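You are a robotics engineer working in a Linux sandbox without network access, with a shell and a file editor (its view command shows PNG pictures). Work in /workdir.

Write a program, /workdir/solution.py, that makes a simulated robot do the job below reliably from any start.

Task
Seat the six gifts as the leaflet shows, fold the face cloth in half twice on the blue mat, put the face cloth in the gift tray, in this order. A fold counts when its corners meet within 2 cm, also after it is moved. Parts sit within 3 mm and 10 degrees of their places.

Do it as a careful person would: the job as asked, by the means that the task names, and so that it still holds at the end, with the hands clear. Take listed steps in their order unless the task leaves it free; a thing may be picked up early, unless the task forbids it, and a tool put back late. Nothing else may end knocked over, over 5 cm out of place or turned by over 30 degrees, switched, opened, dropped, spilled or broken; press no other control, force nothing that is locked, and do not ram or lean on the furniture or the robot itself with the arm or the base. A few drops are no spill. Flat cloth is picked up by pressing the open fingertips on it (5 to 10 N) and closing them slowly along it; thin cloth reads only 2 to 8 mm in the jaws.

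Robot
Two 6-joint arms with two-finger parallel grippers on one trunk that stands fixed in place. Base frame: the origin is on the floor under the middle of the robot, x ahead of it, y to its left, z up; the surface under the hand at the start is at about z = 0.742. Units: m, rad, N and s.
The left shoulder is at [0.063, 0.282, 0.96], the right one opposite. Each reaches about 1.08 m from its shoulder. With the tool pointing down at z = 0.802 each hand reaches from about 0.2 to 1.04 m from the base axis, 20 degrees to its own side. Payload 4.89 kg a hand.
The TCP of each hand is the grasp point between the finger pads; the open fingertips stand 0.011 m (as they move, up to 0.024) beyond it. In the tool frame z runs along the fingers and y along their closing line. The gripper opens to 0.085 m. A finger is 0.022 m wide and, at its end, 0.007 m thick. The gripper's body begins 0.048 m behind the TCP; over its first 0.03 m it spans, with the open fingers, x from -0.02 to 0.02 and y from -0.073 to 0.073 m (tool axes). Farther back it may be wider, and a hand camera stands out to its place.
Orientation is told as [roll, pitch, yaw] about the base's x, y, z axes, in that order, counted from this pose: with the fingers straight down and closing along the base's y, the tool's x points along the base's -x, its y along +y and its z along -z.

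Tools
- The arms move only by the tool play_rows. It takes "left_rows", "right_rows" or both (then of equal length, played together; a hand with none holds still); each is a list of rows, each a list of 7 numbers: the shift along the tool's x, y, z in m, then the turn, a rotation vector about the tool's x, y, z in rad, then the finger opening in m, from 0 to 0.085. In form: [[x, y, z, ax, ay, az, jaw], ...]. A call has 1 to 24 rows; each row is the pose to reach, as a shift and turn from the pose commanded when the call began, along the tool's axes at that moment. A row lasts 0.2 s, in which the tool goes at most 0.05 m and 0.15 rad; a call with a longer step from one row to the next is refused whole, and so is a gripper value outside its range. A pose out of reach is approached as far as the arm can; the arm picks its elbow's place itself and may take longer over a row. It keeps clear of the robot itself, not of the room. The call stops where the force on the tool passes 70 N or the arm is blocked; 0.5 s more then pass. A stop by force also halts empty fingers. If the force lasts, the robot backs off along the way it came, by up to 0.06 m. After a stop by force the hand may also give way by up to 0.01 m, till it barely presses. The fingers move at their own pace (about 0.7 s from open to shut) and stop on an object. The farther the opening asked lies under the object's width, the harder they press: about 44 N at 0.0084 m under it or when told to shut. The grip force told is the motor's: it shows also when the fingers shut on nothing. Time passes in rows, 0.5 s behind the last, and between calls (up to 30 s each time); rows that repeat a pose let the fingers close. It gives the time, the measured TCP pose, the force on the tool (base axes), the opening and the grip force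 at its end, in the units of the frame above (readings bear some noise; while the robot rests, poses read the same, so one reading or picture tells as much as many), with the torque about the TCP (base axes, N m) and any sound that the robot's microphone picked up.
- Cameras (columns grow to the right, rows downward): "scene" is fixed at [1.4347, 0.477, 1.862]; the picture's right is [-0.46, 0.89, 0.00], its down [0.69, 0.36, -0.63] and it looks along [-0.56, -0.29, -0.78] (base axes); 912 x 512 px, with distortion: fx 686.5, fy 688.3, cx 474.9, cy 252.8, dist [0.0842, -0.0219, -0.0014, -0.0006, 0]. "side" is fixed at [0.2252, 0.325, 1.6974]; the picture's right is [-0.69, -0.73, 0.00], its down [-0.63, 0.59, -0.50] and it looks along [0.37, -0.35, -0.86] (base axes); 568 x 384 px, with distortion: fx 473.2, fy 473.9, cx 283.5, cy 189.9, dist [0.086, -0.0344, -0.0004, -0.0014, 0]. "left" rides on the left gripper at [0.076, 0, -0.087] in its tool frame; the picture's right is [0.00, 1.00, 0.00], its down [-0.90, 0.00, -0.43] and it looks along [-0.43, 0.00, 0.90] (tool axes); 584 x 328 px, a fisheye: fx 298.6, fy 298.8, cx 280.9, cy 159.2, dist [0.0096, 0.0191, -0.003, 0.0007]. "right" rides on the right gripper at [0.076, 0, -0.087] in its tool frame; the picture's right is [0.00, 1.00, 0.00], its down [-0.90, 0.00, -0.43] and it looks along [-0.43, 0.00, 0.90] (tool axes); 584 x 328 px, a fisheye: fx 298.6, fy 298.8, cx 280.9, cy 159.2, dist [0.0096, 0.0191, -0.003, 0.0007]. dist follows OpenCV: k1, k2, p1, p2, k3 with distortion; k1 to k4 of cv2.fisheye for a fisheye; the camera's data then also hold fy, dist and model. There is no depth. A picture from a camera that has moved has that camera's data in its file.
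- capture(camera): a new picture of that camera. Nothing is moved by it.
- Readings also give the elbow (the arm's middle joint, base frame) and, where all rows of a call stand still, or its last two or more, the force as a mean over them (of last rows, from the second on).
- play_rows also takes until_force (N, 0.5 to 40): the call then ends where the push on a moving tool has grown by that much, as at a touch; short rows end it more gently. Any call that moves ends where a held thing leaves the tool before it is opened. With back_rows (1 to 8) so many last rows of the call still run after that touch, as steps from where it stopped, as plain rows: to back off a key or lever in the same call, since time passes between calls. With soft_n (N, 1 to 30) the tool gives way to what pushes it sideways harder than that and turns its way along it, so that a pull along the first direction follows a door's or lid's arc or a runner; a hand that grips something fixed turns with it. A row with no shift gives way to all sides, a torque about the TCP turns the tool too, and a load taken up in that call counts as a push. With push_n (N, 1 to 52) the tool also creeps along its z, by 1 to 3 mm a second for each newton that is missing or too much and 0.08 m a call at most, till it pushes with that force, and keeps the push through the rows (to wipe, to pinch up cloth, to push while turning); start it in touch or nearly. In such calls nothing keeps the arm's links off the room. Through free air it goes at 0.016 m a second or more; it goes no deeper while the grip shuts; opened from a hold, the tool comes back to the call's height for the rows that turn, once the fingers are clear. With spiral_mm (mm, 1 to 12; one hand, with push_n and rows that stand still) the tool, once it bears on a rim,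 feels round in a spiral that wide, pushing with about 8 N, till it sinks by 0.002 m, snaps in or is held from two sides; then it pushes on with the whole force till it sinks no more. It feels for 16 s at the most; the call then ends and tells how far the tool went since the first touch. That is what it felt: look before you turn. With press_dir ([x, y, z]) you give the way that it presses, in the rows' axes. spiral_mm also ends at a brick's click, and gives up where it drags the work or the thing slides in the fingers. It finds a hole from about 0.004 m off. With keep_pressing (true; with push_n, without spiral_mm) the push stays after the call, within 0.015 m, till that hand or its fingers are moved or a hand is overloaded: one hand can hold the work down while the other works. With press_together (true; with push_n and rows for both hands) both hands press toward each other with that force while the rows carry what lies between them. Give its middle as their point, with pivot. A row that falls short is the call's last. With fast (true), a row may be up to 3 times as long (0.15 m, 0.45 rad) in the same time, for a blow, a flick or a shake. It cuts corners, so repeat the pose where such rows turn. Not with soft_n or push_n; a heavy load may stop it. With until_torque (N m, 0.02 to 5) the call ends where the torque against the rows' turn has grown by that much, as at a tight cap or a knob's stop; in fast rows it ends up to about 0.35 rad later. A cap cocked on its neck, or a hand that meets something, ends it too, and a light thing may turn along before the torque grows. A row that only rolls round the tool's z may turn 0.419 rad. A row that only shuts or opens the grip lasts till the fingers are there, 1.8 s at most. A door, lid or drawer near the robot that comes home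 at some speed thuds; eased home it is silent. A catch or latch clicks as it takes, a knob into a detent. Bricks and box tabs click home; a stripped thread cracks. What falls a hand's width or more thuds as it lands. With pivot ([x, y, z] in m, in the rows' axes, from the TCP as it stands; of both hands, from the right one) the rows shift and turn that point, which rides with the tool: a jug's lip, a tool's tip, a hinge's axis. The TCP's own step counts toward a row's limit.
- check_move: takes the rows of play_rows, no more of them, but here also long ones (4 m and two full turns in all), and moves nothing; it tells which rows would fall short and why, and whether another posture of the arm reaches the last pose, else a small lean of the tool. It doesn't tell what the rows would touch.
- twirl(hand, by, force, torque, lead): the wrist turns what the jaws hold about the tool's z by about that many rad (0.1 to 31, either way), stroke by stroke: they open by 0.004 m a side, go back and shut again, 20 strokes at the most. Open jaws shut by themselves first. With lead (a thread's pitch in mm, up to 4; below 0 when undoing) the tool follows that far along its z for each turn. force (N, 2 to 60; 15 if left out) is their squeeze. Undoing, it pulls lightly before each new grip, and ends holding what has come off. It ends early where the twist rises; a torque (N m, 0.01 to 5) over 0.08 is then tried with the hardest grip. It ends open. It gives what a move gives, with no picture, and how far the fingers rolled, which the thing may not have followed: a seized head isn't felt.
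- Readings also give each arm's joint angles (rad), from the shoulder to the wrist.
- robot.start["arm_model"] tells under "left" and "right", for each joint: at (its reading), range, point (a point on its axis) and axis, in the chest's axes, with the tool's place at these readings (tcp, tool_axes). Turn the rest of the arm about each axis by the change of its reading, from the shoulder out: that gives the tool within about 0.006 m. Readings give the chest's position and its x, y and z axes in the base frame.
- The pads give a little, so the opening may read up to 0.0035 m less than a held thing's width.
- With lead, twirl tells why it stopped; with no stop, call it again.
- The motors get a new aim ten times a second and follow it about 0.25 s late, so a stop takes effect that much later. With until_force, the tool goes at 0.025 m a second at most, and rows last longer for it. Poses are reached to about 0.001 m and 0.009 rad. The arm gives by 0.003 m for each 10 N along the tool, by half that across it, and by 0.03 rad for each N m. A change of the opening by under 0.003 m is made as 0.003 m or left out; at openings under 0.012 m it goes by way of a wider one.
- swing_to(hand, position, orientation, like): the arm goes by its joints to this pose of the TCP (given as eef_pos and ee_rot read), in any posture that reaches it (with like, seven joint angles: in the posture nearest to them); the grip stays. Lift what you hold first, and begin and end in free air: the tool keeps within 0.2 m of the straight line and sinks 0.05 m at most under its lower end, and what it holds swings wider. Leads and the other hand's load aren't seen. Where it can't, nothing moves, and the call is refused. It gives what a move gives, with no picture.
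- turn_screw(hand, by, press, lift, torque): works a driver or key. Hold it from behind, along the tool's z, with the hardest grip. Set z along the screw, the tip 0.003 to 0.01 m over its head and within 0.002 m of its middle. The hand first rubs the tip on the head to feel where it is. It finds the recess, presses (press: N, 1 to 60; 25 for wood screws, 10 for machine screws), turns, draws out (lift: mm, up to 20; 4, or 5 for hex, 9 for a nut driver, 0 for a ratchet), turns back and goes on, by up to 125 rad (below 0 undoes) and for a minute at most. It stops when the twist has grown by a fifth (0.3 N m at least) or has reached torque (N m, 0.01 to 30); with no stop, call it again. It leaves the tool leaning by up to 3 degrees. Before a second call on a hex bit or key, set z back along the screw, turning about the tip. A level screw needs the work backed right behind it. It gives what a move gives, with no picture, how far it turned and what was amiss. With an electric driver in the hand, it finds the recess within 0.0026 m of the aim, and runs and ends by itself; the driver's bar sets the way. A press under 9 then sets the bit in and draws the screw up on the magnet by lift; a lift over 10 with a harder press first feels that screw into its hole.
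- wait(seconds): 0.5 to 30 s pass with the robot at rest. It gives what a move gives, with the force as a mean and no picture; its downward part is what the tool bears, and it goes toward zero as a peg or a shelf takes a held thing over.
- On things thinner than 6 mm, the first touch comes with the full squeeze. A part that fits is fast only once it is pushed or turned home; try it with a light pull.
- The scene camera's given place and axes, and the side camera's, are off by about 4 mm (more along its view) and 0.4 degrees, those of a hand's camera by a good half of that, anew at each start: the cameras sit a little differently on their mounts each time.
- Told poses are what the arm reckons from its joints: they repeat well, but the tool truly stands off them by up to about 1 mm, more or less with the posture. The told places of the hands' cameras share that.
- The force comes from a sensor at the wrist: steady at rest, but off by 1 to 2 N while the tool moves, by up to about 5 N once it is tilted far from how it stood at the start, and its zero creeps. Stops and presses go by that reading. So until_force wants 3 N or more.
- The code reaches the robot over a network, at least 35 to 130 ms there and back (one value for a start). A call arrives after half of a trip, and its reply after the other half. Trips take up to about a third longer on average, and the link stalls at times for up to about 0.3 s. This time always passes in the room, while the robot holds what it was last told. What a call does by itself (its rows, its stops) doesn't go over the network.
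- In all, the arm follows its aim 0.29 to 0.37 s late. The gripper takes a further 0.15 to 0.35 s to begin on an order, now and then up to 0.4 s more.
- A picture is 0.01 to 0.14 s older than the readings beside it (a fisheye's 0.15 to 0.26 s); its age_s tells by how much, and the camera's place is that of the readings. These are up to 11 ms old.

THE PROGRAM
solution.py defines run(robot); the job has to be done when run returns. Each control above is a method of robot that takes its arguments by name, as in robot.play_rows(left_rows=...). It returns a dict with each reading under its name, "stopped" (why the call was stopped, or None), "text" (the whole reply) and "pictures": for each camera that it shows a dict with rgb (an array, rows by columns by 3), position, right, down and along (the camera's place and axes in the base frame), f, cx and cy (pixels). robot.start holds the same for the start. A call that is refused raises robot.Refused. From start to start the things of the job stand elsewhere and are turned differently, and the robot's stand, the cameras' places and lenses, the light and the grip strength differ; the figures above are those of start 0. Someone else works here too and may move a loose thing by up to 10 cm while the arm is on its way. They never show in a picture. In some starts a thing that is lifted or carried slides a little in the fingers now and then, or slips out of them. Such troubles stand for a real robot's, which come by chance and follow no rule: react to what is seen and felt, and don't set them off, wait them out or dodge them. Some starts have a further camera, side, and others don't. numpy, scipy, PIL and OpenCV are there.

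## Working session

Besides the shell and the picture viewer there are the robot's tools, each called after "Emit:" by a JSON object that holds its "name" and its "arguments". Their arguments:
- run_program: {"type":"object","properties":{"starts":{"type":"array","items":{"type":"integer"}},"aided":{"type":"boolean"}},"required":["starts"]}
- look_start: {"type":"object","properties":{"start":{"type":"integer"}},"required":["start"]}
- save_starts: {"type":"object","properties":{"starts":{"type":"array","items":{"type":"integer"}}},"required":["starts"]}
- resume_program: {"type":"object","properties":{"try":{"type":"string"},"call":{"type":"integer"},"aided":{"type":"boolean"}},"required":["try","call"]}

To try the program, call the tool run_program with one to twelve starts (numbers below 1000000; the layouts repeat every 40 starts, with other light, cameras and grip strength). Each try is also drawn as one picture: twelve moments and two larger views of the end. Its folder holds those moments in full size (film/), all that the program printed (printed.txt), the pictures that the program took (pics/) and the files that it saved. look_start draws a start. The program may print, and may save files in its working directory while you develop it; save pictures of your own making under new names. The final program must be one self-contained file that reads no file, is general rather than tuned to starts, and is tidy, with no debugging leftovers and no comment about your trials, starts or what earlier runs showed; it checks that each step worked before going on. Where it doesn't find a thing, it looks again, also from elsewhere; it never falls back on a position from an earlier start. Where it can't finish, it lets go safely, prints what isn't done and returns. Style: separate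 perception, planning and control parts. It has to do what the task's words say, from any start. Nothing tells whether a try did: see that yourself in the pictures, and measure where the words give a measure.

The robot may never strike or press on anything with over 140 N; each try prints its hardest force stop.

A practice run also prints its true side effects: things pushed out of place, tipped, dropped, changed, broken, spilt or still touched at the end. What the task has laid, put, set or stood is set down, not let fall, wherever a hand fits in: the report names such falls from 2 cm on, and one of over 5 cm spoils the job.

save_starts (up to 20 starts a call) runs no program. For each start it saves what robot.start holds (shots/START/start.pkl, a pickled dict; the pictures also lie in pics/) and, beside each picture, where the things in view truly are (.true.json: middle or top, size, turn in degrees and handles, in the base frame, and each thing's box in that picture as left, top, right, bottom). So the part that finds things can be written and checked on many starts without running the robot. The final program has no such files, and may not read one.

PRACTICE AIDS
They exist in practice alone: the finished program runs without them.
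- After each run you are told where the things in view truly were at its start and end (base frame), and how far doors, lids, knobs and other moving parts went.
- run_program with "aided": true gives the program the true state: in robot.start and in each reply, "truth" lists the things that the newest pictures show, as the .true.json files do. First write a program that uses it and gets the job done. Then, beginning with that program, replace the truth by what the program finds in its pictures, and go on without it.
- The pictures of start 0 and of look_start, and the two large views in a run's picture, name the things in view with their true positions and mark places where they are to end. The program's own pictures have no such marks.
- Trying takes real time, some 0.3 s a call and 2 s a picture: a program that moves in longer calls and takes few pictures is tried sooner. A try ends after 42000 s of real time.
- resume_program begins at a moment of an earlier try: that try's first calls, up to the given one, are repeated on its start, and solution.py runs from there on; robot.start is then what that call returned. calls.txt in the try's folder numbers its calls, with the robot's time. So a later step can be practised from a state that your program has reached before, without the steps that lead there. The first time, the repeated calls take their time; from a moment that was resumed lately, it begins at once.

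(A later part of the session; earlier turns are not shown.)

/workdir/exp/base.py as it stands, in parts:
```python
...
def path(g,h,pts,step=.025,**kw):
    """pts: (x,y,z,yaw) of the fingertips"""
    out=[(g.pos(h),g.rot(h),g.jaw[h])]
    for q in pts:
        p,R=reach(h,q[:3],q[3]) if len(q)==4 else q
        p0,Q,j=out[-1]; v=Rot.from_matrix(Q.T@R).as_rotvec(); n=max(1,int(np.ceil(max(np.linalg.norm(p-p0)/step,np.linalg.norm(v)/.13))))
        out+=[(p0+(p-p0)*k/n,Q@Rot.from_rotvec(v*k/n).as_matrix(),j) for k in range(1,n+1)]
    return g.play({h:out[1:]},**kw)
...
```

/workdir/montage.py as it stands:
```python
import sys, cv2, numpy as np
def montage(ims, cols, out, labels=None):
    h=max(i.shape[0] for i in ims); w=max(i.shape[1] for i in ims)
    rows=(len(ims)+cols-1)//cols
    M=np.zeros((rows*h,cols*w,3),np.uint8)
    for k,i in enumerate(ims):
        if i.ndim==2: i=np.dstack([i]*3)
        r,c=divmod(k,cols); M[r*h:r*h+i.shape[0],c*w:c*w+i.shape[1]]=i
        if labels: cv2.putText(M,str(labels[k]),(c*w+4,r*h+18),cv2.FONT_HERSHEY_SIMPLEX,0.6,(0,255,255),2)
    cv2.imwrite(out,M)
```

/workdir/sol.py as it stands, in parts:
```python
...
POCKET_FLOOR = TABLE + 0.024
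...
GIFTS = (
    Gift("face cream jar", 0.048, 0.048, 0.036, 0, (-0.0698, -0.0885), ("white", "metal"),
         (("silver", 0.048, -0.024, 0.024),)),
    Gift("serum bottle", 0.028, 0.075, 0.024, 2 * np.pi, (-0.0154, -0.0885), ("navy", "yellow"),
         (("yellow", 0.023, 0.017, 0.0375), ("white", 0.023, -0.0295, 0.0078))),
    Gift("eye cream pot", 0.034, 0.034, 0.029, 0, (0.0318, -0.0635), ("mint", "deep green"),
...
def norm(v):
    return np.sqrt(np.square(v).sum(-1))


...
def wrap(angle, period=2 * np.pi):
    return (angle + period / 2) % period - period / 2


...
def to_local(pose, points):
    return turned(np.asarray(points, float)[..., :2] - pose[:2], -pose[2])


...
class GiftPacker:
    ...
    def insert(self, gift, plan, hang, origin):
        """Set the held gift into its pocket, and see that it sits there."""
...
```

Emit:
{"name": "run_program", "arguments": {"starts": [600,601,602,603,604,605,606,607,608,609,610,611]}}

```text
start 600: the program ran to its end; ended at 898 s after 394 calls; force stops 0; side effects: none; picture: runs/067_start600/film.png
truly, at the start (base frame, m): gift tray middle [0.443, 0.038, 0.759], turned 172.0 degrees; face cream jar middle [0.683, -0.199, 0.76], turned -101.0 degrees; serum bottle middle [0.699, -0.042, 0.754], turned 9.0 degrees; eye cream pot middle [0.701, 0.15, 0.756], turned -114.0 degrees; lip balm pot middle [0.564, -0.177, 0.756], turned 61.0 degrees; guest soap middle [0.459, -0.174, 0.754], turned -32.0 degrees; guest soap middle [0.695, 0.071, 0.754], turned -1.0 degrees; face cloth middle [0.935, -0.052, 0.767], its own corners [[1.011, -0.029, 0.745], [0.892, -0.06, 0.748], [0.819, -0.072, 0.745], [0.959, -0.112, 0.75]], 23% lying open; blue mat top [0.664, -0.048, 0.742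], turned 172.0 degrees; gift tray top [0.435, -0.014, 0.746], turned 172.0 degrees; gift leaflet middle [0.596, -0.383, 0.873], turned 177.0 degrees; boxed perfume middle [0.739, -0.653, 0.925], turned 89.0 degrees; boxed perfume middle [0.812, -0.661, 0.925], turned 87.0 degrees
truly, at the end (base frame, m): gift tray middle [0.445, 0.038, 0.759], turned 171.0 degrees; face cream jar middle [0.527, 0.114, 0.784], turned -100.0 degrees; serum bottle middle [0.472, 0.122, 0.778], turned 172.0 degrees; eye cream pot middle [0.423, 0.105, 0.78], turned -124.0 degrees; lip balm pot middle [0.431, 0.155, 0.78], turned 54.0 degrees; guest soap middle [0.378, 0.111, 0.778], turned -8.0 degrees; guest soap middle [0.386, 0.161, 0.778], turned -8.0 degrees; face cloth middle [0.441, -0.011, 0.76], its own corners [[0.371, -0.05, 0.77], [0.371, -0.062, 0.76], [0.374, -0.067, 0.755], [0.374, -0.055, 0.749]], 26% lying open; blue mat top [0.664, -0.048, 0.742], turned 172.0 degrees; gift tray top [0.437, -0.015, 0.746], turned 171.0 degrees; gift leaflet middle [0.596, -0.383, 0.873], turned 177.0 degrees
truly, parts that move: mailer right inner wall turns from 90 (shut) to 0 (open) degrees: 0 at the start, 0 to 0 on the way, 0 at the end; mailer right wall top turns from 90 (shut) to 0 (open) degrees: 0 at the start, 0 to 0 on the way, 0 at the end; mailer right outer wall turns from 90 (shut) to 0 (open) degrees: -0 at the start, -0 to -0 on the way, -0 at the end; mailer right front ear turns from 90 (shut) to 0 (open) degrees: -0 at the start, -0 to -0 on the way, -0 at the end
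Done: the six gifts are seated, and the face cloth lies folded twice in the tray.

start 601: the program ran to its end; ended at 639 s after 264 calls; force stops 0; side effects: none; picture: runs/067_start601/film.png
truly, at the start (base frame, m): gift tray middle [0.368, 0.004, 0.759], turned -171.0 degrees; face cream jar middle [0.558, -0.081, 0.76], turned 60.0 degrees; serum bottle middle [0.708, 0.085, 0.754], turned 97.0 degrees; eye cream pot middle [0.593, 0.104, 0.756], turned -176.0 degrees; lip balm pot middle [0.745, -0.14, 0.756], turned -174.0 degrees; guest soap middle [0.607, 0.002, 0.754], turned 160.0 degrees; guest soap middle [0.516, 0.036, 0.754], turned 63.0 degrees; face cloth middle [0.885, 0.034, 0.765], its own corners [[0.942, 0.079, 0.745], [0.849, -0.002, 0.748], [0.792, -0.042, 0.745], [0.95, 0.006, 0.762]], 24% lying open; blue mat top [0.619, 0.003, 0.742], turned -173.0 degrees; gift tray top [0.376, -0.048, 0.746], turned -171.0 degrees; gift leaflet middle [0.573, -0.351, 0.873], turned -173.0 degrees
truly, at the end (base frame, m): gift tray middle [0.365, 0.006, 0.759], turned -172.0 degrees; face cream jar middle [0.422, 0.101, 0.784], turned 69.0 degrees; serum bottle middle [0.368, 0.095, 0.778], turned -173.0 degrees; eye cream pot middle [0.325, 0.064, 0.78], turned -167.0 degrees; lip balm pot middle [0.319, 0.114, 0.78], turned -137.0 degrees; guest soap middle [0.28, 0.059, 0.778], turned -172.0 degrees; guest soap middle [0.273, 0.108, 0.778], turned 8.0 degrees; face cloth middle [0.369, -0.046, 0.76], its own corners [[0.443, -0.081, 0.768], [0.442, -0.096, 0.761], [0.44, -0.097, 0.756], [0.434, -0.092, 0.75]], 26% lying open; blue mat top [0.619, 0.003, 0.742], turned -173.0 degrees; gift tray top [0.372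, -0.047, 0.746], turned -172.0 degrees; gift leaflet middle [0.573, -0.351, 0.873], turned -173.0 degrees
truly, parts that move: mailer right inner wall turns from 90 (shut) to 0 (open) degrees: 0 at the start, 0 to 0 on the way, 0 at the end; mailer right wall top turns from 90 (shut) to 0 (open) degrees: 0 at the start, 0 to 0 on the way, 0 at the end; mailer right lid wing turns from 90 (shut) to 0 (open) degrees: 0 at the start, 0 to 0 on the way, 0 at the end; mailer right back ear turns from 90 (shut) to 0 (open) degrees: 0 at the start, 0 to 0 on the way, 0 at the end
Done: the six gifts are seated, and the face cloth lies folded twice in the tray.

start 602: the program ran to its end; ended at 764 s after 340 calls; force stops 0; side effects: none; picture: runs/067_start602/film.png
truly, at the start (base frame, m): gift tray middle [0.445, -0.188, 0.759], turned 165.0 degrees; face cream jar middle [0.595, -0.355, 0.76], turned -42.0 degrees; serum bottle middle [0.625, -0.269, 0.754], turned -98.0 degrees; eye cream pot middle [0.739, -0.052, 0.756], turned 3.0 degrees; lip balm pot middle [0.679, -0.405, 0.756], turned 57.0 degrees; guest soap middle [0.678, -0.209, 0.754], turned 23.0 degrees; guest soap middle [0.721, -0.329, 0.754], turned 123.0 degrees; face cloth middle [0.925, -0.289, 0.767], its own corners [[1.0, -0.268, 0.745], [0.88, -0.298, 0.748], [0.806, -0.303, 0.745], [0.953, -0.346, 0.745]], 23% lying open; blue mat top [0.659, -0.224, 0.742], turned 167.0 degrees; gift tray top [0.431, -0.239, 0.746], turned 165.0 degrees; gift leaflet middle [0.469, -0.519, 0.873], turned 167.0 degrees
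truly, at the end (base frame, m): gift tray middle [0.446, -0.188, 0.759], turned 165.0 degrees; face cream jar middle [0.537, -0.121, 0.784], turned -27.0 degrees; serum bottle middle [0.483, -0.107, 0.778], turned 165.0 degrees; eye cream pot middle [0.433, -0.119, 0.78], turned -6.0 degrees; lip balm pot middle [0.446, -0.07, 0.78], turned 72.0 degrees; guest soap middle [0.388, -0.107, 0.778], turned -16.0 degrees; guest soap middle [0.401, -0.059, 0.778], turned 165.0 degrees; face cloth middle [0.424, -0.237, 0.759], its own corners [[0.465, -0.314, 0.754], [0.471, -0.312, 0.758], [0.458, -0.308, 0.769], [0.459, -0.31, 0.749]], 26% lying open; blue mat top [0.659, -0.224, 0.742], turned 167.0 degrees; gift tray top [0.432, -0.239, 0.746], turned 165.0 degrees; gift leaflet middle [0.469, -0.519, 0.873], turned 167.0 degrees
truly, parts that move: mailer right inner wall turns from 90 (shut) to 0 (open) degrees: 0 at the start, 0 to 0 on the way, 0 at the end; mailer right wall top turns from 90 (shut) to 0 (open) degrees: 0 at the start, 0 to 0 on the way, 0 at the end; mailer right back ear turns from 90 (shut) to 0 (open) degrees: 0 at the start, 0 to 0 on the way, 0 at the end; mailer right lid wing turns from 90 (shut) to 0 (open) degrees: 0 at the start, 0 to 0 on the way, 0 at the end; mailer right outer wall turns from 90 (shut) to 0 (open) degrees: -0 at the start, -0 to -0 on the way, -0 at the end
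Done: the six gifts are seated, and the face cloth lies folded twice in the tray.

start 603: the program ran to its end; ended at 896 s after 363 calls; force stops 0; side effects: none; picture: runs/067_start603/film.png
truly, at the start (base frame, m): gift tray middle [0.447, -0.052, 0.759], turned 166.0 degrees; face cream jar middle [0.71, -0.041, 0.76], turned 74.0 degrees; serum bottle middle [0.599, -0.111, 0.754], turned -8.0 degrees; eye cream pot middle [0.715, 0.038, 0.756], turned 50.0 degrees; lip balm pot middle [0.748, -0.204, 0.756], turned -62.0 degrees; guest soap middle [0.668, -0.119, 0.754], turned -171.0 degrees; guest soap middle [0.809, 0.041, 0.754], turned -91.0 degrees; face cloth middle [0.937, -0.096, 0.768], its own corners [[1.009, -0.063, 0.745], [0.897, -0.12, 0.748], [0.835, -0.141, 0.745], [0.984, -0.139, 0.762]], 23% lying open; blue mat top [0.69, -0.09, 0.742], turned 167.0 degrees; gift tray top [0.434, -0.104, 0.746], turned 166.0 degrees; gift leaflet middle [0.459, -0.395, 0.873], turned 167.0 degrees; boxed perfume middle [0.705, -0.7, 0.925], turned 83.0 degrees; boxed perfume middle [0.777, -0.716, 0.925], turned 81.0 degrees; boxed perfume middle [0.687, -0.771, 0.925], turned 81.0 degrees
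truly, at the end (base frame, m): gift tray middle [0.45, -0.054, 0.759], turned 165.0 degrees; face cream jar middle [0.54, 0.014, 0.784], turned 60.0 degrees; serum bottle middle [0.486, 0.026, 0.778], turned 165.0 degrees; eye cream pot middle [0.436, 0.014, 0.78], turned 36.0 degrees; lip balm pot middle [0.449, 0.064, 0.78], turned -77.0 degrees; guest soap middle [0.393, 0.026, 0.778], turned 165.0 degrees; guest soap middle [0.405, 0.074, 0.778], turned -15.0 degrees; face cloth middle [0.433, -0.101, 0.763], its own corners [[0.475, -0.169, 0.749], [0.483, -0.171, 0.755], [0.478, -0.176, 0.758], [0.482, -0.162, 0.767]], 25% lying open; blue mat top [0.69, -0.09, 0.742], turned 167.0 degrees; gift tray top [0.437, -0.106, 0.746], turned 165.0 degrees; gift leaflet middle [0.459, -0.395, 0.873], turned 167.0 degrees
truly, parts that move: mailer right inner wall turns from 90 (shut) to 0 (open) degrees: 0 at the start, 0 to 0 on the way, 0 at the end; mailer right wall top turns from 90 (shut) to 0 (open) degrees: 0 at the start, 0 to 0 on the way, 0 at the end; mailer right outer wall turns from 90 (shut) to 0 (open) degrees: -0 at the start, -0 to -0 on the way, -0 at the end; mailer right front ear turns from 90 (shut) to 0 (open) degrees: -0 at the start, -0 to -0 on the way, -0 at the end
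Done: the six gifts are seated, and the face cloth lies folded twice in the tray.

start 604: the program ran to its end; ended at 2117 s after 840 calls; force stops 0; side effects: none; picture: runs/067_start604/film.png
truly, at the start (base frame, m): gift tray middle [0.476, 0.057, 0.759], turned 174.0 degrees; face cream jar middle [0.707, 0.147, 0.76], turned 21.0 degrees; serum bottle middle [0.618, -0.075, 0.754], turned -33.0 degrees; eye cream pot middle [0.651, -0.215, 0.756], turned 37.0 degrees; lip balm pot middle [0.75, -0.098, 0.756], turned -149.0 degrees; guest soap middle [0.706, 0.011, 0.754], turned 146.0 degrees; guest soap middle [0.787, 0.07, 0.754], turned -45.0 degrees; face cloth middle [0.932, -0.08, 0.767], its own corners [[0.998, -0.037, 0.745], [0.89, -0.101, 0.747], [0.835, -0.127, 0.745], [0.978, -0.135, 0.745]], 23% lying open; blue mat top [0.71, -0.028, 0.742], turned 173.0 degrees; gift tray top [0.47, 0.004, 0.746], turned 174.0 degrees; gift leaflet middle [0.633, -0.36, 0.873], turned 175.0 degrees
truly, at the end (base frame, m): gift tray middle [0.469, 0.057, 0.759], turned 170.0 degrees; face cream jar middle [0.552, 0.132, 0.784], turned 12.0 degrees; serum bottle middle [0.499, 0.141, 0.778], turned 170.0 degrees; eye cream pot middle [0.448, 0.124, 0.78], turned 27.0 degrees; lip balm pot middle [0.457, 0.175, 0.78], turned -156.0 degrees; guest soap middle [0.404, 0.132, 0.778], turned 171.0 degrees; guest soap middle [0.412, 0.181, 0.778], turned -10.0 degrees; face cloth middle [0.472, 0.002, 0.761], its own corners [[0.427, 0.079, 0.759], [0.42, 0.065, 0.769], [0.43, 0.07, 0.749], [0.429, 0.073, 0.755]], 26% lying open; blue mat top [0.71, -0.028, 0.742], turned 173.0 degrees; gift tray top [0.46, 0.005, 0.746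], turned 170.0 degrees; gift leaflet middle [0.633, -0.36, 0.873], turned 175.0 degrees
truly, parts that move: mailer right inner wall turns from 90 (shut) to 0 (open) degrees: 0 at the start, 0 to 0 on the way, 0 at the end; mailer right wall top turns from 90 (shut) to 0 (open) degrees: 0 at the start, 0 to 0 on the way, 0 at the end; mailer right outer wall turns from 90 (shut) to 0 (open) degrees: -0 at the start, -0 to -0 on the way, -0 at the end; mailer right front ear turns from 90 (shut) to 0 (open) degrees: -0 at the start, -0 to -0 on the way, -0 at the end
Done: the six gifts are seated, and the face cloth lies folded twice in the tray.

start 605: the program ran to its end; ended at 954 s after 406 calls; force stops 0; side effects: none; picture: runs/067_start605/film.png
truly, at the start (base frame, m): gift tray middle [0.514, 0.178, 0.759], turned -134.0 degrees; face cream jar middle [0.713, 0.279, 0.76], turned -140.0 degrees; serum bottle middle [0.833, 0.326, 0.754], turned -102.0 degrees; eye cream pot middle [0.854, 0.236, 0.756], turned -70.0 degrees; lip balm pot middle [0.791, 0.274, 0.756], turned -45.0 degrees; guest soap middle [0.611, 0.446, 0.754], turned 62.0 degrees; guest soap middle [0.658, 0.362, 0.754], turned 133.0 degrees; face cloth middle [0.836, 0.536, 0.768], its own corners [[0.885, 0.593, 0.745], [0.808, 0.5, 0.745], [0.754, 0.445, 0.745], [0.901, 0.528, 0.773]], 23% lying open; blue mat top [0.689, 0.334, 0.742], turned -141.0 degrees; gift tray top [0.552, 0.141, 0.746], turned -134.0 degrees; gift leaflet middle [0.805, -0.011, 0.873], turned -142.0 degrees
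truly, at the end (base frame, m): gift tray middle [0.514, 0.178, 0.759], turned -134.0 degrees; face cream jar middle [0.5, 0.289, 0.784], turned -153.0 degrees; serum bottle middle [0.462, 0.25, 0.778], turned -133.0 degrees; eye cream pot middle [0.446, 0.198, 0.78], turned -26.0 degrees; lip balm pot middle [0.41, 0.234, 0.78], turned -59.0 degrees; guest soap middle [0.416, 0.167, 0.778], turned 46.0 degrees; guest soap middle [0.38, 0.201, 0.778], turned 46.0 degrees; face cloth middle [0.546, 0.147, 0.762], its own corners [[0.635, 0.149, 0.761], [0.634, 0.15, 0.754], [0.627, 0.148, 0.749], [0.622, 0.148, 0.774]], 24% lying open; blue mat top [0.689, 0.334, 0.742], turned -141.0 degrees; gift tray top [0.553, 0.141, 0.746], turned -134.0 degrees
truly, parts that move: mailer right inner wall turns from 90 (shut) to 0 (open) degrees: 0 at the start, 0 to 0 on the way, 0 at the end; mailer right wall top turns from 90 (shut) to 0 (open) degrees: 0 at the start, 0 to 0 on the way, 0 at the end
Done: the six gifts are seated, and the face cloth lies folded twice in the tray.

start 606: the program ran to its end; ended at 851 s after 359 calls; force stops 0; side effects: none; picture: runs/067_start606/film.png
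truly, at the start (base frame, m): gift tray middle [0.409, 0.045, 0.759], turned 179.0 degrees; face cream jar middle [0.517, -0.207, 0.76], turned -168.0 degrees; serum bottle middle [0.708, 0.077, 0.754], turned 67.0 degrees; eye cream pot middle [0.706, -0.158, 0.756], turned -94.0 degrees; lip balm pot middle [0.673, -0.03, 0.756], turned 79.0 degrees; guest soap middle [0.558, -0.079, 0.754], turned 83.0 degrees; guest soap middle [0.581, 0.122, 0.754], turned 143.0 degrees; face cloth middle [0.896, -0.019, 0.77], its own corners [[0.972, -0.011, 0.745], [0.851, -0.031, 0.746], [0.773, -0.022, 0.745], [0.938, -0.064, 0.771]], 23% lying open; blue mat top [0.648, -0.041, 0.742], turned 175.0 degrees; gift tray top [0.408, -0.007, 0.746], turned 179.0 degrees; gift leaflet middle [0.535, -0.368, 0.873], turned 174.0 degrees; boxed perfume middle [0.745, -0.642, 0.925], turned 91.0 degrees; boxed perfume middle [0.818, -0.648, 0.925], turned 89.0 degrees
truly, at the end (base frame, m): gift tray middle [0.414, 0.047, 0.759], turned 178.0 degrees; face cream jar middle [0.485, 0.132, 0.784], turned -169.0 degrees; serum bottle middle [0.431, 0.134, 0.778], turned 178.0 degrees; eye cream pot middle [0.384, 0.111, 0.78], turned -96.0 degrees; lip balm pot middle [0.386, 0.161, 0.78], turned 78.0 degrees; guest soap middle [0.338, 0.112, 0.778], turned -1.0 degrees; guest soap middle [0.339, 0.162, 0.778], turned 179.0 degrees; face cloth middle [0.416, -0.004, 0.759], its own corners [[0.355, -0.066, 0.751], [0.356, -0.051, 0.749], [0.351, -0.052, 0.769], [0.348, -0.067, 0.756]], 27% lying open; blue mat top [0.648, -0.041, 0.742], turned 175.0 degrees; gift tray top [0.412, -0.006, 0.746], turned 178.0 degrees; gift leaflet middle [0.535, -0.368, 0.873], turned 174.0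 degrees
truly, parts that move: mailer right inner wall turns from 90 (shut) to 0 (open) degrees: 0 at the start, 0 to 0 on the way, 0 at the end; mailer right wall top turns from 90 (shut) to 0 (open) degrees: 0 at the start, 0 to 0 on the way, 0 at the end; mailer right outer wall turns from 90 (shut) to 0 (open) degrees: -0 at the start, -0 to -0 on the way, -0 at the end; mailer right front ear turns from 90 (shut) to 0 (open) degrees: -0 at the start, -0 to -0 on the way, -0 at the end
Done: the six gifts are seated, and the face cloth lies folded twice in the tray.

start 607: the program ran to its end; ended at 657 s after 271 calls; force stops 0; side effects: none; picture: runs/067_start607/film.png
truly, at the start (base frame, m): gift tray middle [0.448, -0.148, 0.759], turned 166.0 degrees; face cream jar middle [0.508, -0.357, 0.76], turned -4.0 degrees; serum bottle middle [0.7, -0.169, 0.754], turned -10.0 degrees; eye cream pot middle [0.818, -0.156, 0.756], turned 164.0 degrees; lip balm pot middle [0.601, -0.169, 0.756], turned 123.0 degrees; guest soap middle [0.592, -0.252, 0.754], turned -164.0 degrees; guest soap middle [0.647, -0.08, 0.754], turned -162.0 degrees; face cloth middle [0.87, -0.251, 0.767], its own corners [[0.942, -0.248, 0.745], [0.824, -0.261, 0.747], [0.761, -0.278, 0.745], [0.905, -0.299, 0.778]], 24% lying open; blue mat top [0.696, -0.226, 0.742], turned 167.0 degrees; gift tray top [0.435, -0.2, 0.746], turned 166.0 degrees; gift leaflet middle [0.581, -0.558, 0.873], turned 166.0 degrees; boxed perfume middle [0.709, -0.835, 0.925], turned 83.0 degrees
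truly, at the end (base frame, m): gift tray middle [0.448, -0.152, 0.759], turned 165.0 degrees; face cream jar middle [0.538, -0.085, 0.784], turned -19.0 degrees; serum bottle middle [0.485, -0.071, 0.778], turned 165.0 degrees; eye cream pot middle [0.434, -0.082, 0.78], turned 149.0 degrees; lip balm pot middle [0.448, -0.034, 0.78], turned 103.0 degrees; guest soap middle [0.391, -0.071, 0.778], turned 165.0 degrees; guest soap middle [0.403, -0.023, 0.778], turned 165.0 degrees; face cloth middle [0.432, -0.198, 0.762], its own corners [[0.475, -0.271, 0.754], [0.474, -0.267, 0.749], [0.481, -0.259, 0.767], [0.481, -0.27, 0.762]], 25% lying open; blue mat top [0.696, -0.226, 0.742], turned 167.0 degrees; gift tray top [0.434, -0.203, 0.746], turned 165.0 degrees; gift leaflet middle [0.581, -0.558, 0.873], turned 166.0 degrees
truly, parts that move: mailer right inner wall turns from 90 (shut) to 0 (open) degrees: 0 at the start, 0 to 0 on the way, 0 at the end; mailer right wall top turns from 90 (shut) to 0 (open) degrees: 0 at the start, 0 to 0 on the way, 0 at the end; mailer right back ear turns from 90 (shut) to 0 (open) degrees: 0 at the start, 0 to 0 on the way, 0 at the end; mailer right outer wall turns from 90 (shut) to 0 (open) degrees: -0 at the start, -0 to -0 on the way, -0 at the end
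Done: the six gifts are seated, and the face cloth lies folded twice in the tray.

start 608: the program ran to its end; ended at 638 s after 277 calls; force stops 0; side effects: none; picture: runs/067_start608/film.png
truly, at the start (base frame, m): gift tray middle [0.404, 0.022, 0.759], turned 179.0 degrees; face cream jar middle [0.522, -0.214, 0.76], turned 105.0 degrees; serum bottle middle [0.583, -0.064, 0.754], turned -17.0 degrees; eye cream pot middle [0.628, -0.199, 0.756], turned -36.0 degrees; lip balm pot middle [0.657, -0.051, 0.756], turned -145.0 degrees; guest soap middle [0.729, -0.195, 0.754], turned -173.0 degrees; guest soap middle [0.663, 0.08, 0.754], turned 0.0 degrees; face cloth middle [0.861, 0.026, 0.768], its own corners [[0.936, 0.036, 0.745], [0.816, 0.018, 0.745], [0.738, 0.017, 0.745], [0.904, -0.023, 0.773]], 24% lying open; blue mat top [0.642, -0.04, 0.742], turned 177.0 degrees; gift tray top [0.404, -0.031, 0.746], turned 179.0 degrees; gift leaflet middle [0.505, -0.372, 0.873], turned 173.0 degrees
truly, at the end (base frame, m): gift tray middle [0.406, 0.023, 0.759], turned 177.0 degrees; face cream jar middle [0.48, 0.107, 0.784], turned 103.0 degrees; serum bottle middle [0.426, 0.11, 0.778], turned 177.0 degrees; eye cream pot middle [0.378, 0.088, 0.78], turned -39.0 degrees; lip balm pot middle [0.381, 0.138, 0.78], turned -151.0 degrees; guest soap middle [0.333, 0.09, 0.778], turned 177.0 degrees; guest soap middle [0.336, 0.139, 0.778], turned -3.0 degrees; face cloth middle [0.406, -0.023, 0.761], its own corners [[0.349, -0.087, 0.754], [0.344, -0.08, 0.761], [0.346, -0.079, 0.767], [0.348, -0.081, 0.749]], 25% lying open; blue mat top [0.642, -0.04, 0.742], turned 177.0 degrees; gift tray top [0.403, -0.03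, 0.746], turned 177.0 degrees; gift leaflet middle [0.505, -0.372, 0.873], turned 173.0 degrees
truly, parts that move: mailer right inner wall turns from 90 (shut) to 0 (open) degrees: 0 at the start, 0 to 0 on the way, 0 at the end; mailer right wall top turns from 90 (shut) to 0 (open) degrees: 0 at the start, 0 to 0 on the way, 0 at the end
Done: the six gifts are seated, and the face cloth lies folded twice in the tray.

start 609: the program ran to its end; ended at 1445 s after 570 calls; force stops 0; side effects: none; picture: runs/067_start609/film.png
truly, at the start (base frame, m): gift tray middle [0.388, -0.255, 0.759], turned -169.0 degrees; face cream jar middle [0.57, -0.236, 0.76], turned 121.0 degrees; serum bottle middle [0.677, -0.272, 0.754], turned -20.0 degrees; eye cream pot middle [0.665, -0.17, 0.756], turned 137.0 degrees; lip balm pot middle [0.567, -0.435, 0.756], turned 41.0 degrees; guest soap middle [0.712, -0.357, 0.754], turned -18.0 degrees; guest soap middle [0.589, -0.358, 0.754], turned 156.0 degrees; face cloth middle [0.861, -0.187, 0.767], its own corners [[0.896, -0.123, 0.745], [0.842, -0.235, 0.747], [0.804, -0.292, 0.745], [0.921, -0.187, 0.776]], 24% lying open; blue mat top [0.629, -0.273, 0.742], turned -174.0 degrees; gift tray top [0.398, -0.307, 0.746], turned -169.0 degrees; gift leaflet middle [0.66, -0.608, 0.873], turned -174.0 degrees
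truly, at the end (base frame, m): gift tray middle [0.389, -0.259, 0.759], turned -171.0 degrees; face cream jar middle [0.442, -0.161, 0.784], turned 128.0 degrees; serum bottle middle [0.389, -0.169, 0.778], turned -171.0 degrees; eye cream pot middle [0.347, -0.201, 0.78], turned 147.0 degrees; lip balm pot middle [0.34, -0.151, 0.78], turned 52.0 degrees; guest soap middle [0.303, -0.208, 0.778], turned 9.0 degrees; guest soap middle [0.295, -0.16, 0.778], turned -170.0 degrees; face cloth middle [0.399, -0.321, 0.761], its own corners [[0.44, -0.243, 0.76], [0.438, -0.247, 0.756], [0.432, -0.25, 0.751], [0.446, -0.259, 0.768]], 26% lying open; blue mat top [0.629, -0.273, 0.742], turned -174.0 degrees; gift tray top [0.397, -0.311, 0.746], turned -171.0 degrees
truly, parts that move: mailer right inner wall turns from 90 (shut) to 0 (open) degrees: 0 at the start, 0 to 0 on the way, 0 at the end; mailer right wall top turns from 90 (shut) to 0 (open) degrees: 0 at the start, 0 to 0 on the way, 0 at the end; mailer right back ear turns from 90 (shut) to 0 (open) degrees: 0 at the start, 0 to 0 on the way, 0 at the end; mailer right lid wing turns from 90 (shut) to 0 (open) degrees: 0 at the start, 0 to 0 on the way, 0 at the end; mailer right outer wall turns from 90 (shut) to 0 (open) degrees: -0 at the start, -0 to -0 on the way, -0 at the end
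Done: the six gifts are seated, and the face cloth lies folded twice in the tray.

start 610: the program ran to its end; ended at 950 s after 400 calls; force stops 0; side effects: none; picture: runs/067_start610/film.png
truly, at the start (base frame, m): gift tray middle [0.46, -0.222, 0.759], turned 170.0 degrees; face cream jar middle [0.688, -0.451, 0.76], turned 178.0 degrees; serum bottle middle [0.646, -0.182, 0.754], turned 110.0 degrees; eye cream pot middle [0.636, -0.101, 0.756], turned 70.0 degrees; lip balm pot middle [0.679, -0.301, 0.756], turned 89.0 degrees; guest soap middle [0.578, -0.446, 0.754], turned -135.0 degrees; guest soap middle [0.572, -0.019, 0.754], turned -33.0 degrees; face cloth middle [0.9, -0.324, 0.766], its own corners [[0.96, -0.297, 0.745], [0.855, -0.348, 0.746], [0.799, -0.379, 0.745], [0.945, -0.369, 0.78]], 24% lying open; blue mat top [0.662, -0.254, 0.742], turned 169.0 degrees; gift tray top [0.451, -0.274, 0.746], turned 170.0 degrees; gift leaflet middle [0.508, -0.583, 0.873], turned 170.0 degrees; boxed perfume middle [0.696, -0.862, 0.925], turned 85.0 degrees
truly, at the end (base frame, m): gift tray middle [0.452, -0.223, 0.759], turned 171.0 degrees; face cream jar middle [0.534, -0.146, 0.784], turned -164.0 degrees; serum bottle middle [0.481, -0.138, 0.778], turned 171.0 degrees; eye cream pot middle [0.431, -0.155, 0.78], turned 62.0 degrees; lip balm pot middle [0.44, -0.105, 0.78], turned 80.0 degrees; guest soap middle [0.386, -0.149, 0.778], turned 170.0 degrees; guest soap middle [0.394, -0.099, 0.778], turned -9.0 degrees; face cloth middle [0.438, -0.281, 0.76], its own corners [[0.505, -0.225, 0.756], [0.51, -0.23, 0.76], [0.51, -0.243, 0.766], [0.502, -0.232, 0.75]], 26% lying open; blue mat top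 [0.662, -0.254, 0.742], turned 169.0 degrees; gift tray top [0.444, -0.275, 0.746], turned 171.0 degrees; gift leaflet middle [0.508, -0.583, 0.873], turned 170.0 degrees
truly, parts that move: mailer right inner wall turns from 90 (shut) to 0 (open) degrees: 0 at the start, 0 to 0 on the way, 0 at the end; mailer right wall top turns from 90 (shut) to 0 (open) degrees: 0 at the start, 0 to 0 on the way, 0 at the end; mailer right back ear turns from 90 (shut) to 0 (open) degrees: 0 at the start, 0 to 0 on the way, 0 at the end; mailer right lid wing turns from 90 (shut) to 0 (open) degrees: 0 at the start, 0 to 0 on the way, 0 at the end; mailer right outer wall turns from 90 (shut) to 0 (open) degrees: -0 at the start, -0 to -0 on the way, -0 at the end
Done: the six gifts are seated, and the face cloth lies folded twice in the tray.

start 611: the program ran to its end; ended at 1327 s after 530 calls; force stops 0; side effects: none; picture: runs/067_start611/film.png
truly, at the start (base frame, m): gift tray middle [0.411, 0.072, 0.759], turned 166.0 degrees; face cream jar middle [0.618, -0.084, 0.76], turned -116.0 degrees; serum bottle middle [0.737, 0.098, 0.754], turned -153.0 degrees; eye cream pot middle [0.672, 0.165, 0.756], turned -160.0 degrees; lip balm pot middle [0.699, -0.045, 0.756], turned 35.0 degrees; guest soap middle [0.619, 0.053, 0.754], turned 9.0 degrees; guest soap middle [0.664, -0.188, 0.754], turned -138.0 degrees; face cloth middle [0.843, -0.095, 0.766], its own corners [[0.915, -0.065, 0.745], [0.799, -0.102, 0.746], [0.733, -0.115, 0.745], [0.866, -0.164, 0.745]], 23% lying open; blue mat top [0.649, -0.01, 0.742], turned 170.0 degrees; gift tray top [0.398, 0.02, 0.746], turned 166.0 degrees; gift leaflet middle [0.58, -0.349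, 0.873], turned 166.0 degrees
truly, at the end (base frame, m): gift tray middle [0.413, 0.075, 0.759], turned 163.0 degrees; face cream jar middle [0.504, 0.139, 0.784], turned -132.0 degrees; serum bottle middle [0.452, 0.154, 0.778], turned 163.0 degrees; eye cream pot middle [0.401, 0.144, 0.78], turned -150.0 degrees; lip balm pot middle [0.416, 0.193, 0.78], turned 48.0 degrees; guest soap middle [0.357, 0.158, 0.778], turned -17.0 degrees; guest soap middle [0.372, 0.206, 0.778], turned 163.0 degrees; face cloth middle [0.41, 0.025, 0.761], its own corners [[0.334, -0.02, 0.761], [0.335, -0.025, 0.753], [0.338, -0.014, 0.749], [0.339, -0.008, 0.773]], 25% lying open; blue mat top [0.649, -0.01, 0.742], turned 170.0 degrees; gift tray top [0.397, 0.024, 0.746], turned 163.0 degrees; gift leaflet middle [0.58, -0.349, 0.873], turned 166.0 degrees; boxed perfume middle [0.699, -0.617, 0.925], turned 87.0 degrees
truly, parts that move: mailer right inner wall turns from 90 (shut) to 0 (open) degrees: 0 at the start, 0 to 0 on the way, 0 at the end; mailer right wall top turns from 90 (shut) to 0 (open) degrees: 0 at the start, 0 to 0 on the way, 0 at the end; mailer right outer wall turns from 90 (shut) to 0 (open) degrees: -0 at the start, -0 to -0 on the way, -0 at the end; mailer right front ear turns from 90 (shut) to 0 (open) degrees: -0 at the start, -0 to -0 on the way, -0 at the end; mailer right back ear turns from 90 (shut) to 0 (open) degrees: 0 at the start, 0 to 0 on the way, 0 at the end
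Done: the six gifts are seated, and the face cloth lies folded twice in the tray.
```

```bash
cd /workdir; cp solution.py solution_067.py; cmp solution.py runs/067_start600/solution.py && echo same; ls runs/067_start600; cat runs/067_start600/printed.txt | cut -c1-300; head -5 runs/067_start600/calls.txt; awk '{print $4}' runs/067_start604/calls.txt | sort | uniq -c; grep -v -E "s (play_rows|capture)$" runs/067_*/calls.txt | head -30
```

```text
same
calls.txt
film
film.png
pics
printed.txt
solution.py
Done: the six gifts are seated, and the face cloth lies folded twice in the tray.
1 1.5 s play_rows
2 4.2 s play_rows
3 4.6 s capture
4 20.2 s play_rows
5 20.5 s capture
    176 capture
    664 play_rows
```

View /workdir/runs/067_start604/film.png

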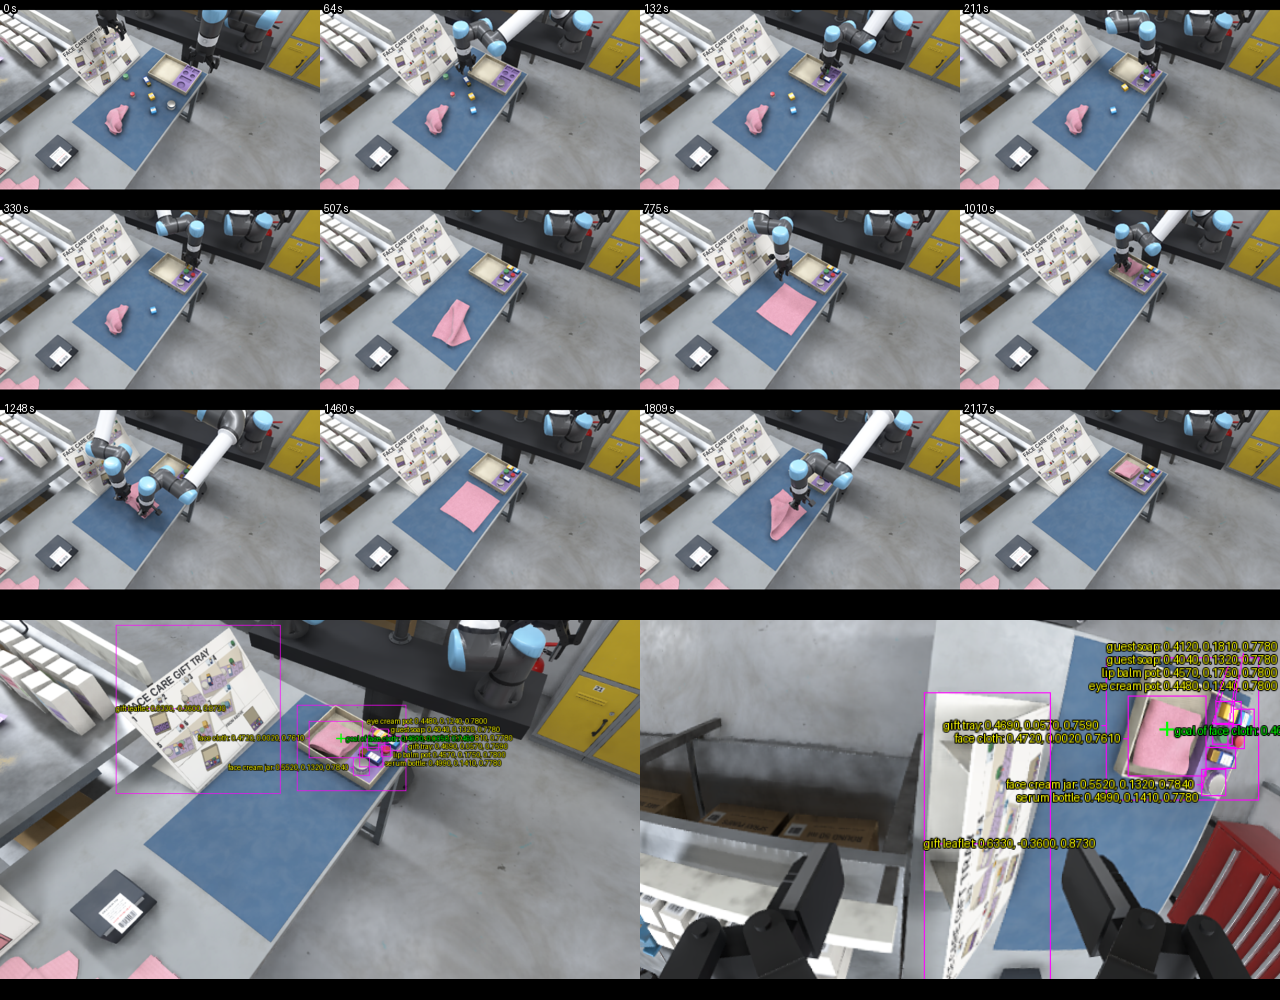

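```bash
cd /workdir && cat > t/judge.py <<'E'
"""python t/judge.py FILE ; lines: start | tray x y yaw | 6x gift x y z yaw | 4x corner x y z  (mm, deg)"""
import sys; sys.path.insert(0,'/workdir')
from sol import *
for l in open(sys.argv[1]):
    s,T,G,K=[np.array(p.replace(',',' ').split(),float) for p in l.split('|')]
    tray=np.array([T[0]/1e3,T[1]/1e3,np.radians(T[2])]); G=G.reshape(6,4); K=K.reshape(4,3)
    off=norm(to_local(tray,G[:,:2]/1e3)-[g.pocket for g in GIFTS])*1e3
    dz=G[:,2]-[(POCKET_FLOOR+g.height/2)*1e3 for g in GIFTS]
    ang=[abs(wrap(a-T[2],np.degrees(g.period))) for a,g in zip(G[:,3],GIFTS) if g.period]
    D=norm(K[:,None]-K); H=norm(K[:,None,:2]-K[:,:2])
    print('%d gifts: off %.1f dz %.1f turn %.0f | corners: level %.1f  with height %.1f'%(s[0],off.max(),np.abs(dz).max(),max(ang),H.max(),D.max()),'hem pairs 3d',np.round([D[k,k-1] for k in range(4)]))
E
cat > t/r067.txt <<'E'
600|445 38 171|527 114 784 -100,472 122 778 172,423 105 780 0,431 155 780 0,378 111 778 -8,386 161 778 -8|371 -50 770,371 -62 760,374 -67 755,374 -55 749
601|365 6 -172|422 101 784 0,368 95 778 -173,325 64 780 0,319 114 780 0,280 59 778 -172,273 108 778 8|443 -81 768,442 -96 761,440 -97 756,434 -92 750
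602|446 -188 165|537 -121 784 0,483 -107 778 165,433 -119 780 0,446 -70 780 0,388 -107 778 -16,401 -59 778 165|465 -314 754,471 -312 758,458 -308 769,459 -310 749
603|450 -54 165|540 14 784 0,486 26 778 165,436 14 780 0,449 64 780 0,393 26 778 165,405 74 778 -15|475 -169 749,483 -171 755,478 -176 758,482 -162 767
604|469 57 170|552 132 784 0,499 141 778 170,448 124 780 0,457 175 780 0,404 132 778 171,412 181 778 -10|427 79 759,420 65 769,430 70 749,429 73 755
605|514 178 -134|500 289 784 0,462 250 778 -133,446 198 780 0,410 234 780 0,416 167 778 46,380 201 778 46|635 149 761,634 150 754,627 148 749,622 148 774
606|414 47 178|485 132 784 0,431 134 778 178,384 111 780 0,386 161 780 0,338 112 778 -1,339 162 778 179|355 -66 751,356 -51 749,351 -52 769,348 -67 756
607|448 -152 165|538 -85 784 0,485 -71 778 165,434 -82 780 0,448 -34 780 0,391 -71 778 165,403 -23 778 165|475 -271 754,474 -267 749,481 -259 767,481 -270 762
608|406 23 177|480 107 784 0,426 110 778 177,378 88 780 0,381 138 780 0,333 90 778 177,336 139 778 -3|349 -87 754,344 -80 761,346 -79 767,348 -81 749
609|389 -259 -171|442 -161 784 0,389 -169 778 -171,347 -201 780 0,340 -151 780 0,303 -208 778 9,295 -160 778 -170|440 -243 760,438 -247 756,432 -250 751,446 -259 768
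610|452 -223 171|534 -146 784 0,481 -138 778 171,431 -155 780 0,440 -105 780 0,386 -149 778 170,394 -99 778 -9|505 -225 756,510 -230 760,510 -243 766,502 -232 750
611|413 75 163|504 139 784 0,452 154 778 163,401 144 780 0,416 193 780 0,357 158 778 -17,372 206 778 163|334 -20 761,335 -25 753,338 -14 749,339 -8 773
E
python t/judge.py t/r067.txt; python - <<'E'
import glob,cv2
from dev import montage
ims=[];N=[]
for d in sorted(glob.glob('runs/067_*')):
    F=sorted(glob.glob(d+'/pics/*.png'),key=lambda x:int(x.split('/')[-1].split('_')[0]))
    ims.append(cv2.resize(cv2.imread(F[-1]),(438,246),interpolation=cv2.INTER_AREA)); N.append(d[-3:])
montage(ims,4,'v/m0.png',N)
E
```

```text
600 gifts: off 2.3 dz 0.5 turn 1 | corners: level 17.3  with height 22.9 hem pairs 3d [22. 16.  8. 13.]
601 gifts: off 2.4 dz 0.5 turn 1 | corners: level 16.3  with height 22.9 hem pairs 3d [23. 17.  5. 10.]
602 gifts: off 1.4 dz 0.5 turn 1 | corners: level 13.6  with height 20.1 hem pairs 3d [ 9.  7. 17. 20.]
603 gifts: off 2.3 dz 0.5 turn 0 | corners: level 14.6  with height 20.5 hem pairs 3d [21. 10.  8. 17.]
604 gifts: off 1.6 dz 0.5 turn 1 | corners: level 15.7  with height 22.9 hem pairs 3d [ 7. 19. 23.  7.]
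605 gifts: off 1.4 dz 0.5 turn 1 | corners: level 13.0  with height 25.5 hem pairs 3d [18.  7.  9. 25.]
606 gifts: off 2.4 dz 0.5 turn 1 | corners: level 17.9  with height 23.2 hem pairs 3d [ 9. 15. 21. 20.]
607 gifts: off 1.4 dz 0.5 turn 0 | corners: level 13.4  with height 20.9 hem pairs 3d [10.  6. 21. 12.]
608 gifts: off 1.8 dz 0.5 turn 0 | corners: level 8.6  with height 18.2 hem pairs 3d [ 8. 11.  6. 18.]
609 gifts: off 2.1 dz 0.5 turn 1 | corners: level 17.1  with height 23.8 hem pairs 3d [19.  6.  8. 24.]
610 gifts: off 1.5 dz 0.5 turn 1 | corners: level 18.7  with height 21.2 hem pairs 3d [10.  8. 14. 21.]
611 gifts: off 2.0 dz 0.5 turn 0 | corners: level 17.5  with height 26.6 hem pairs 3d [18.  9. 12. 25.]
```

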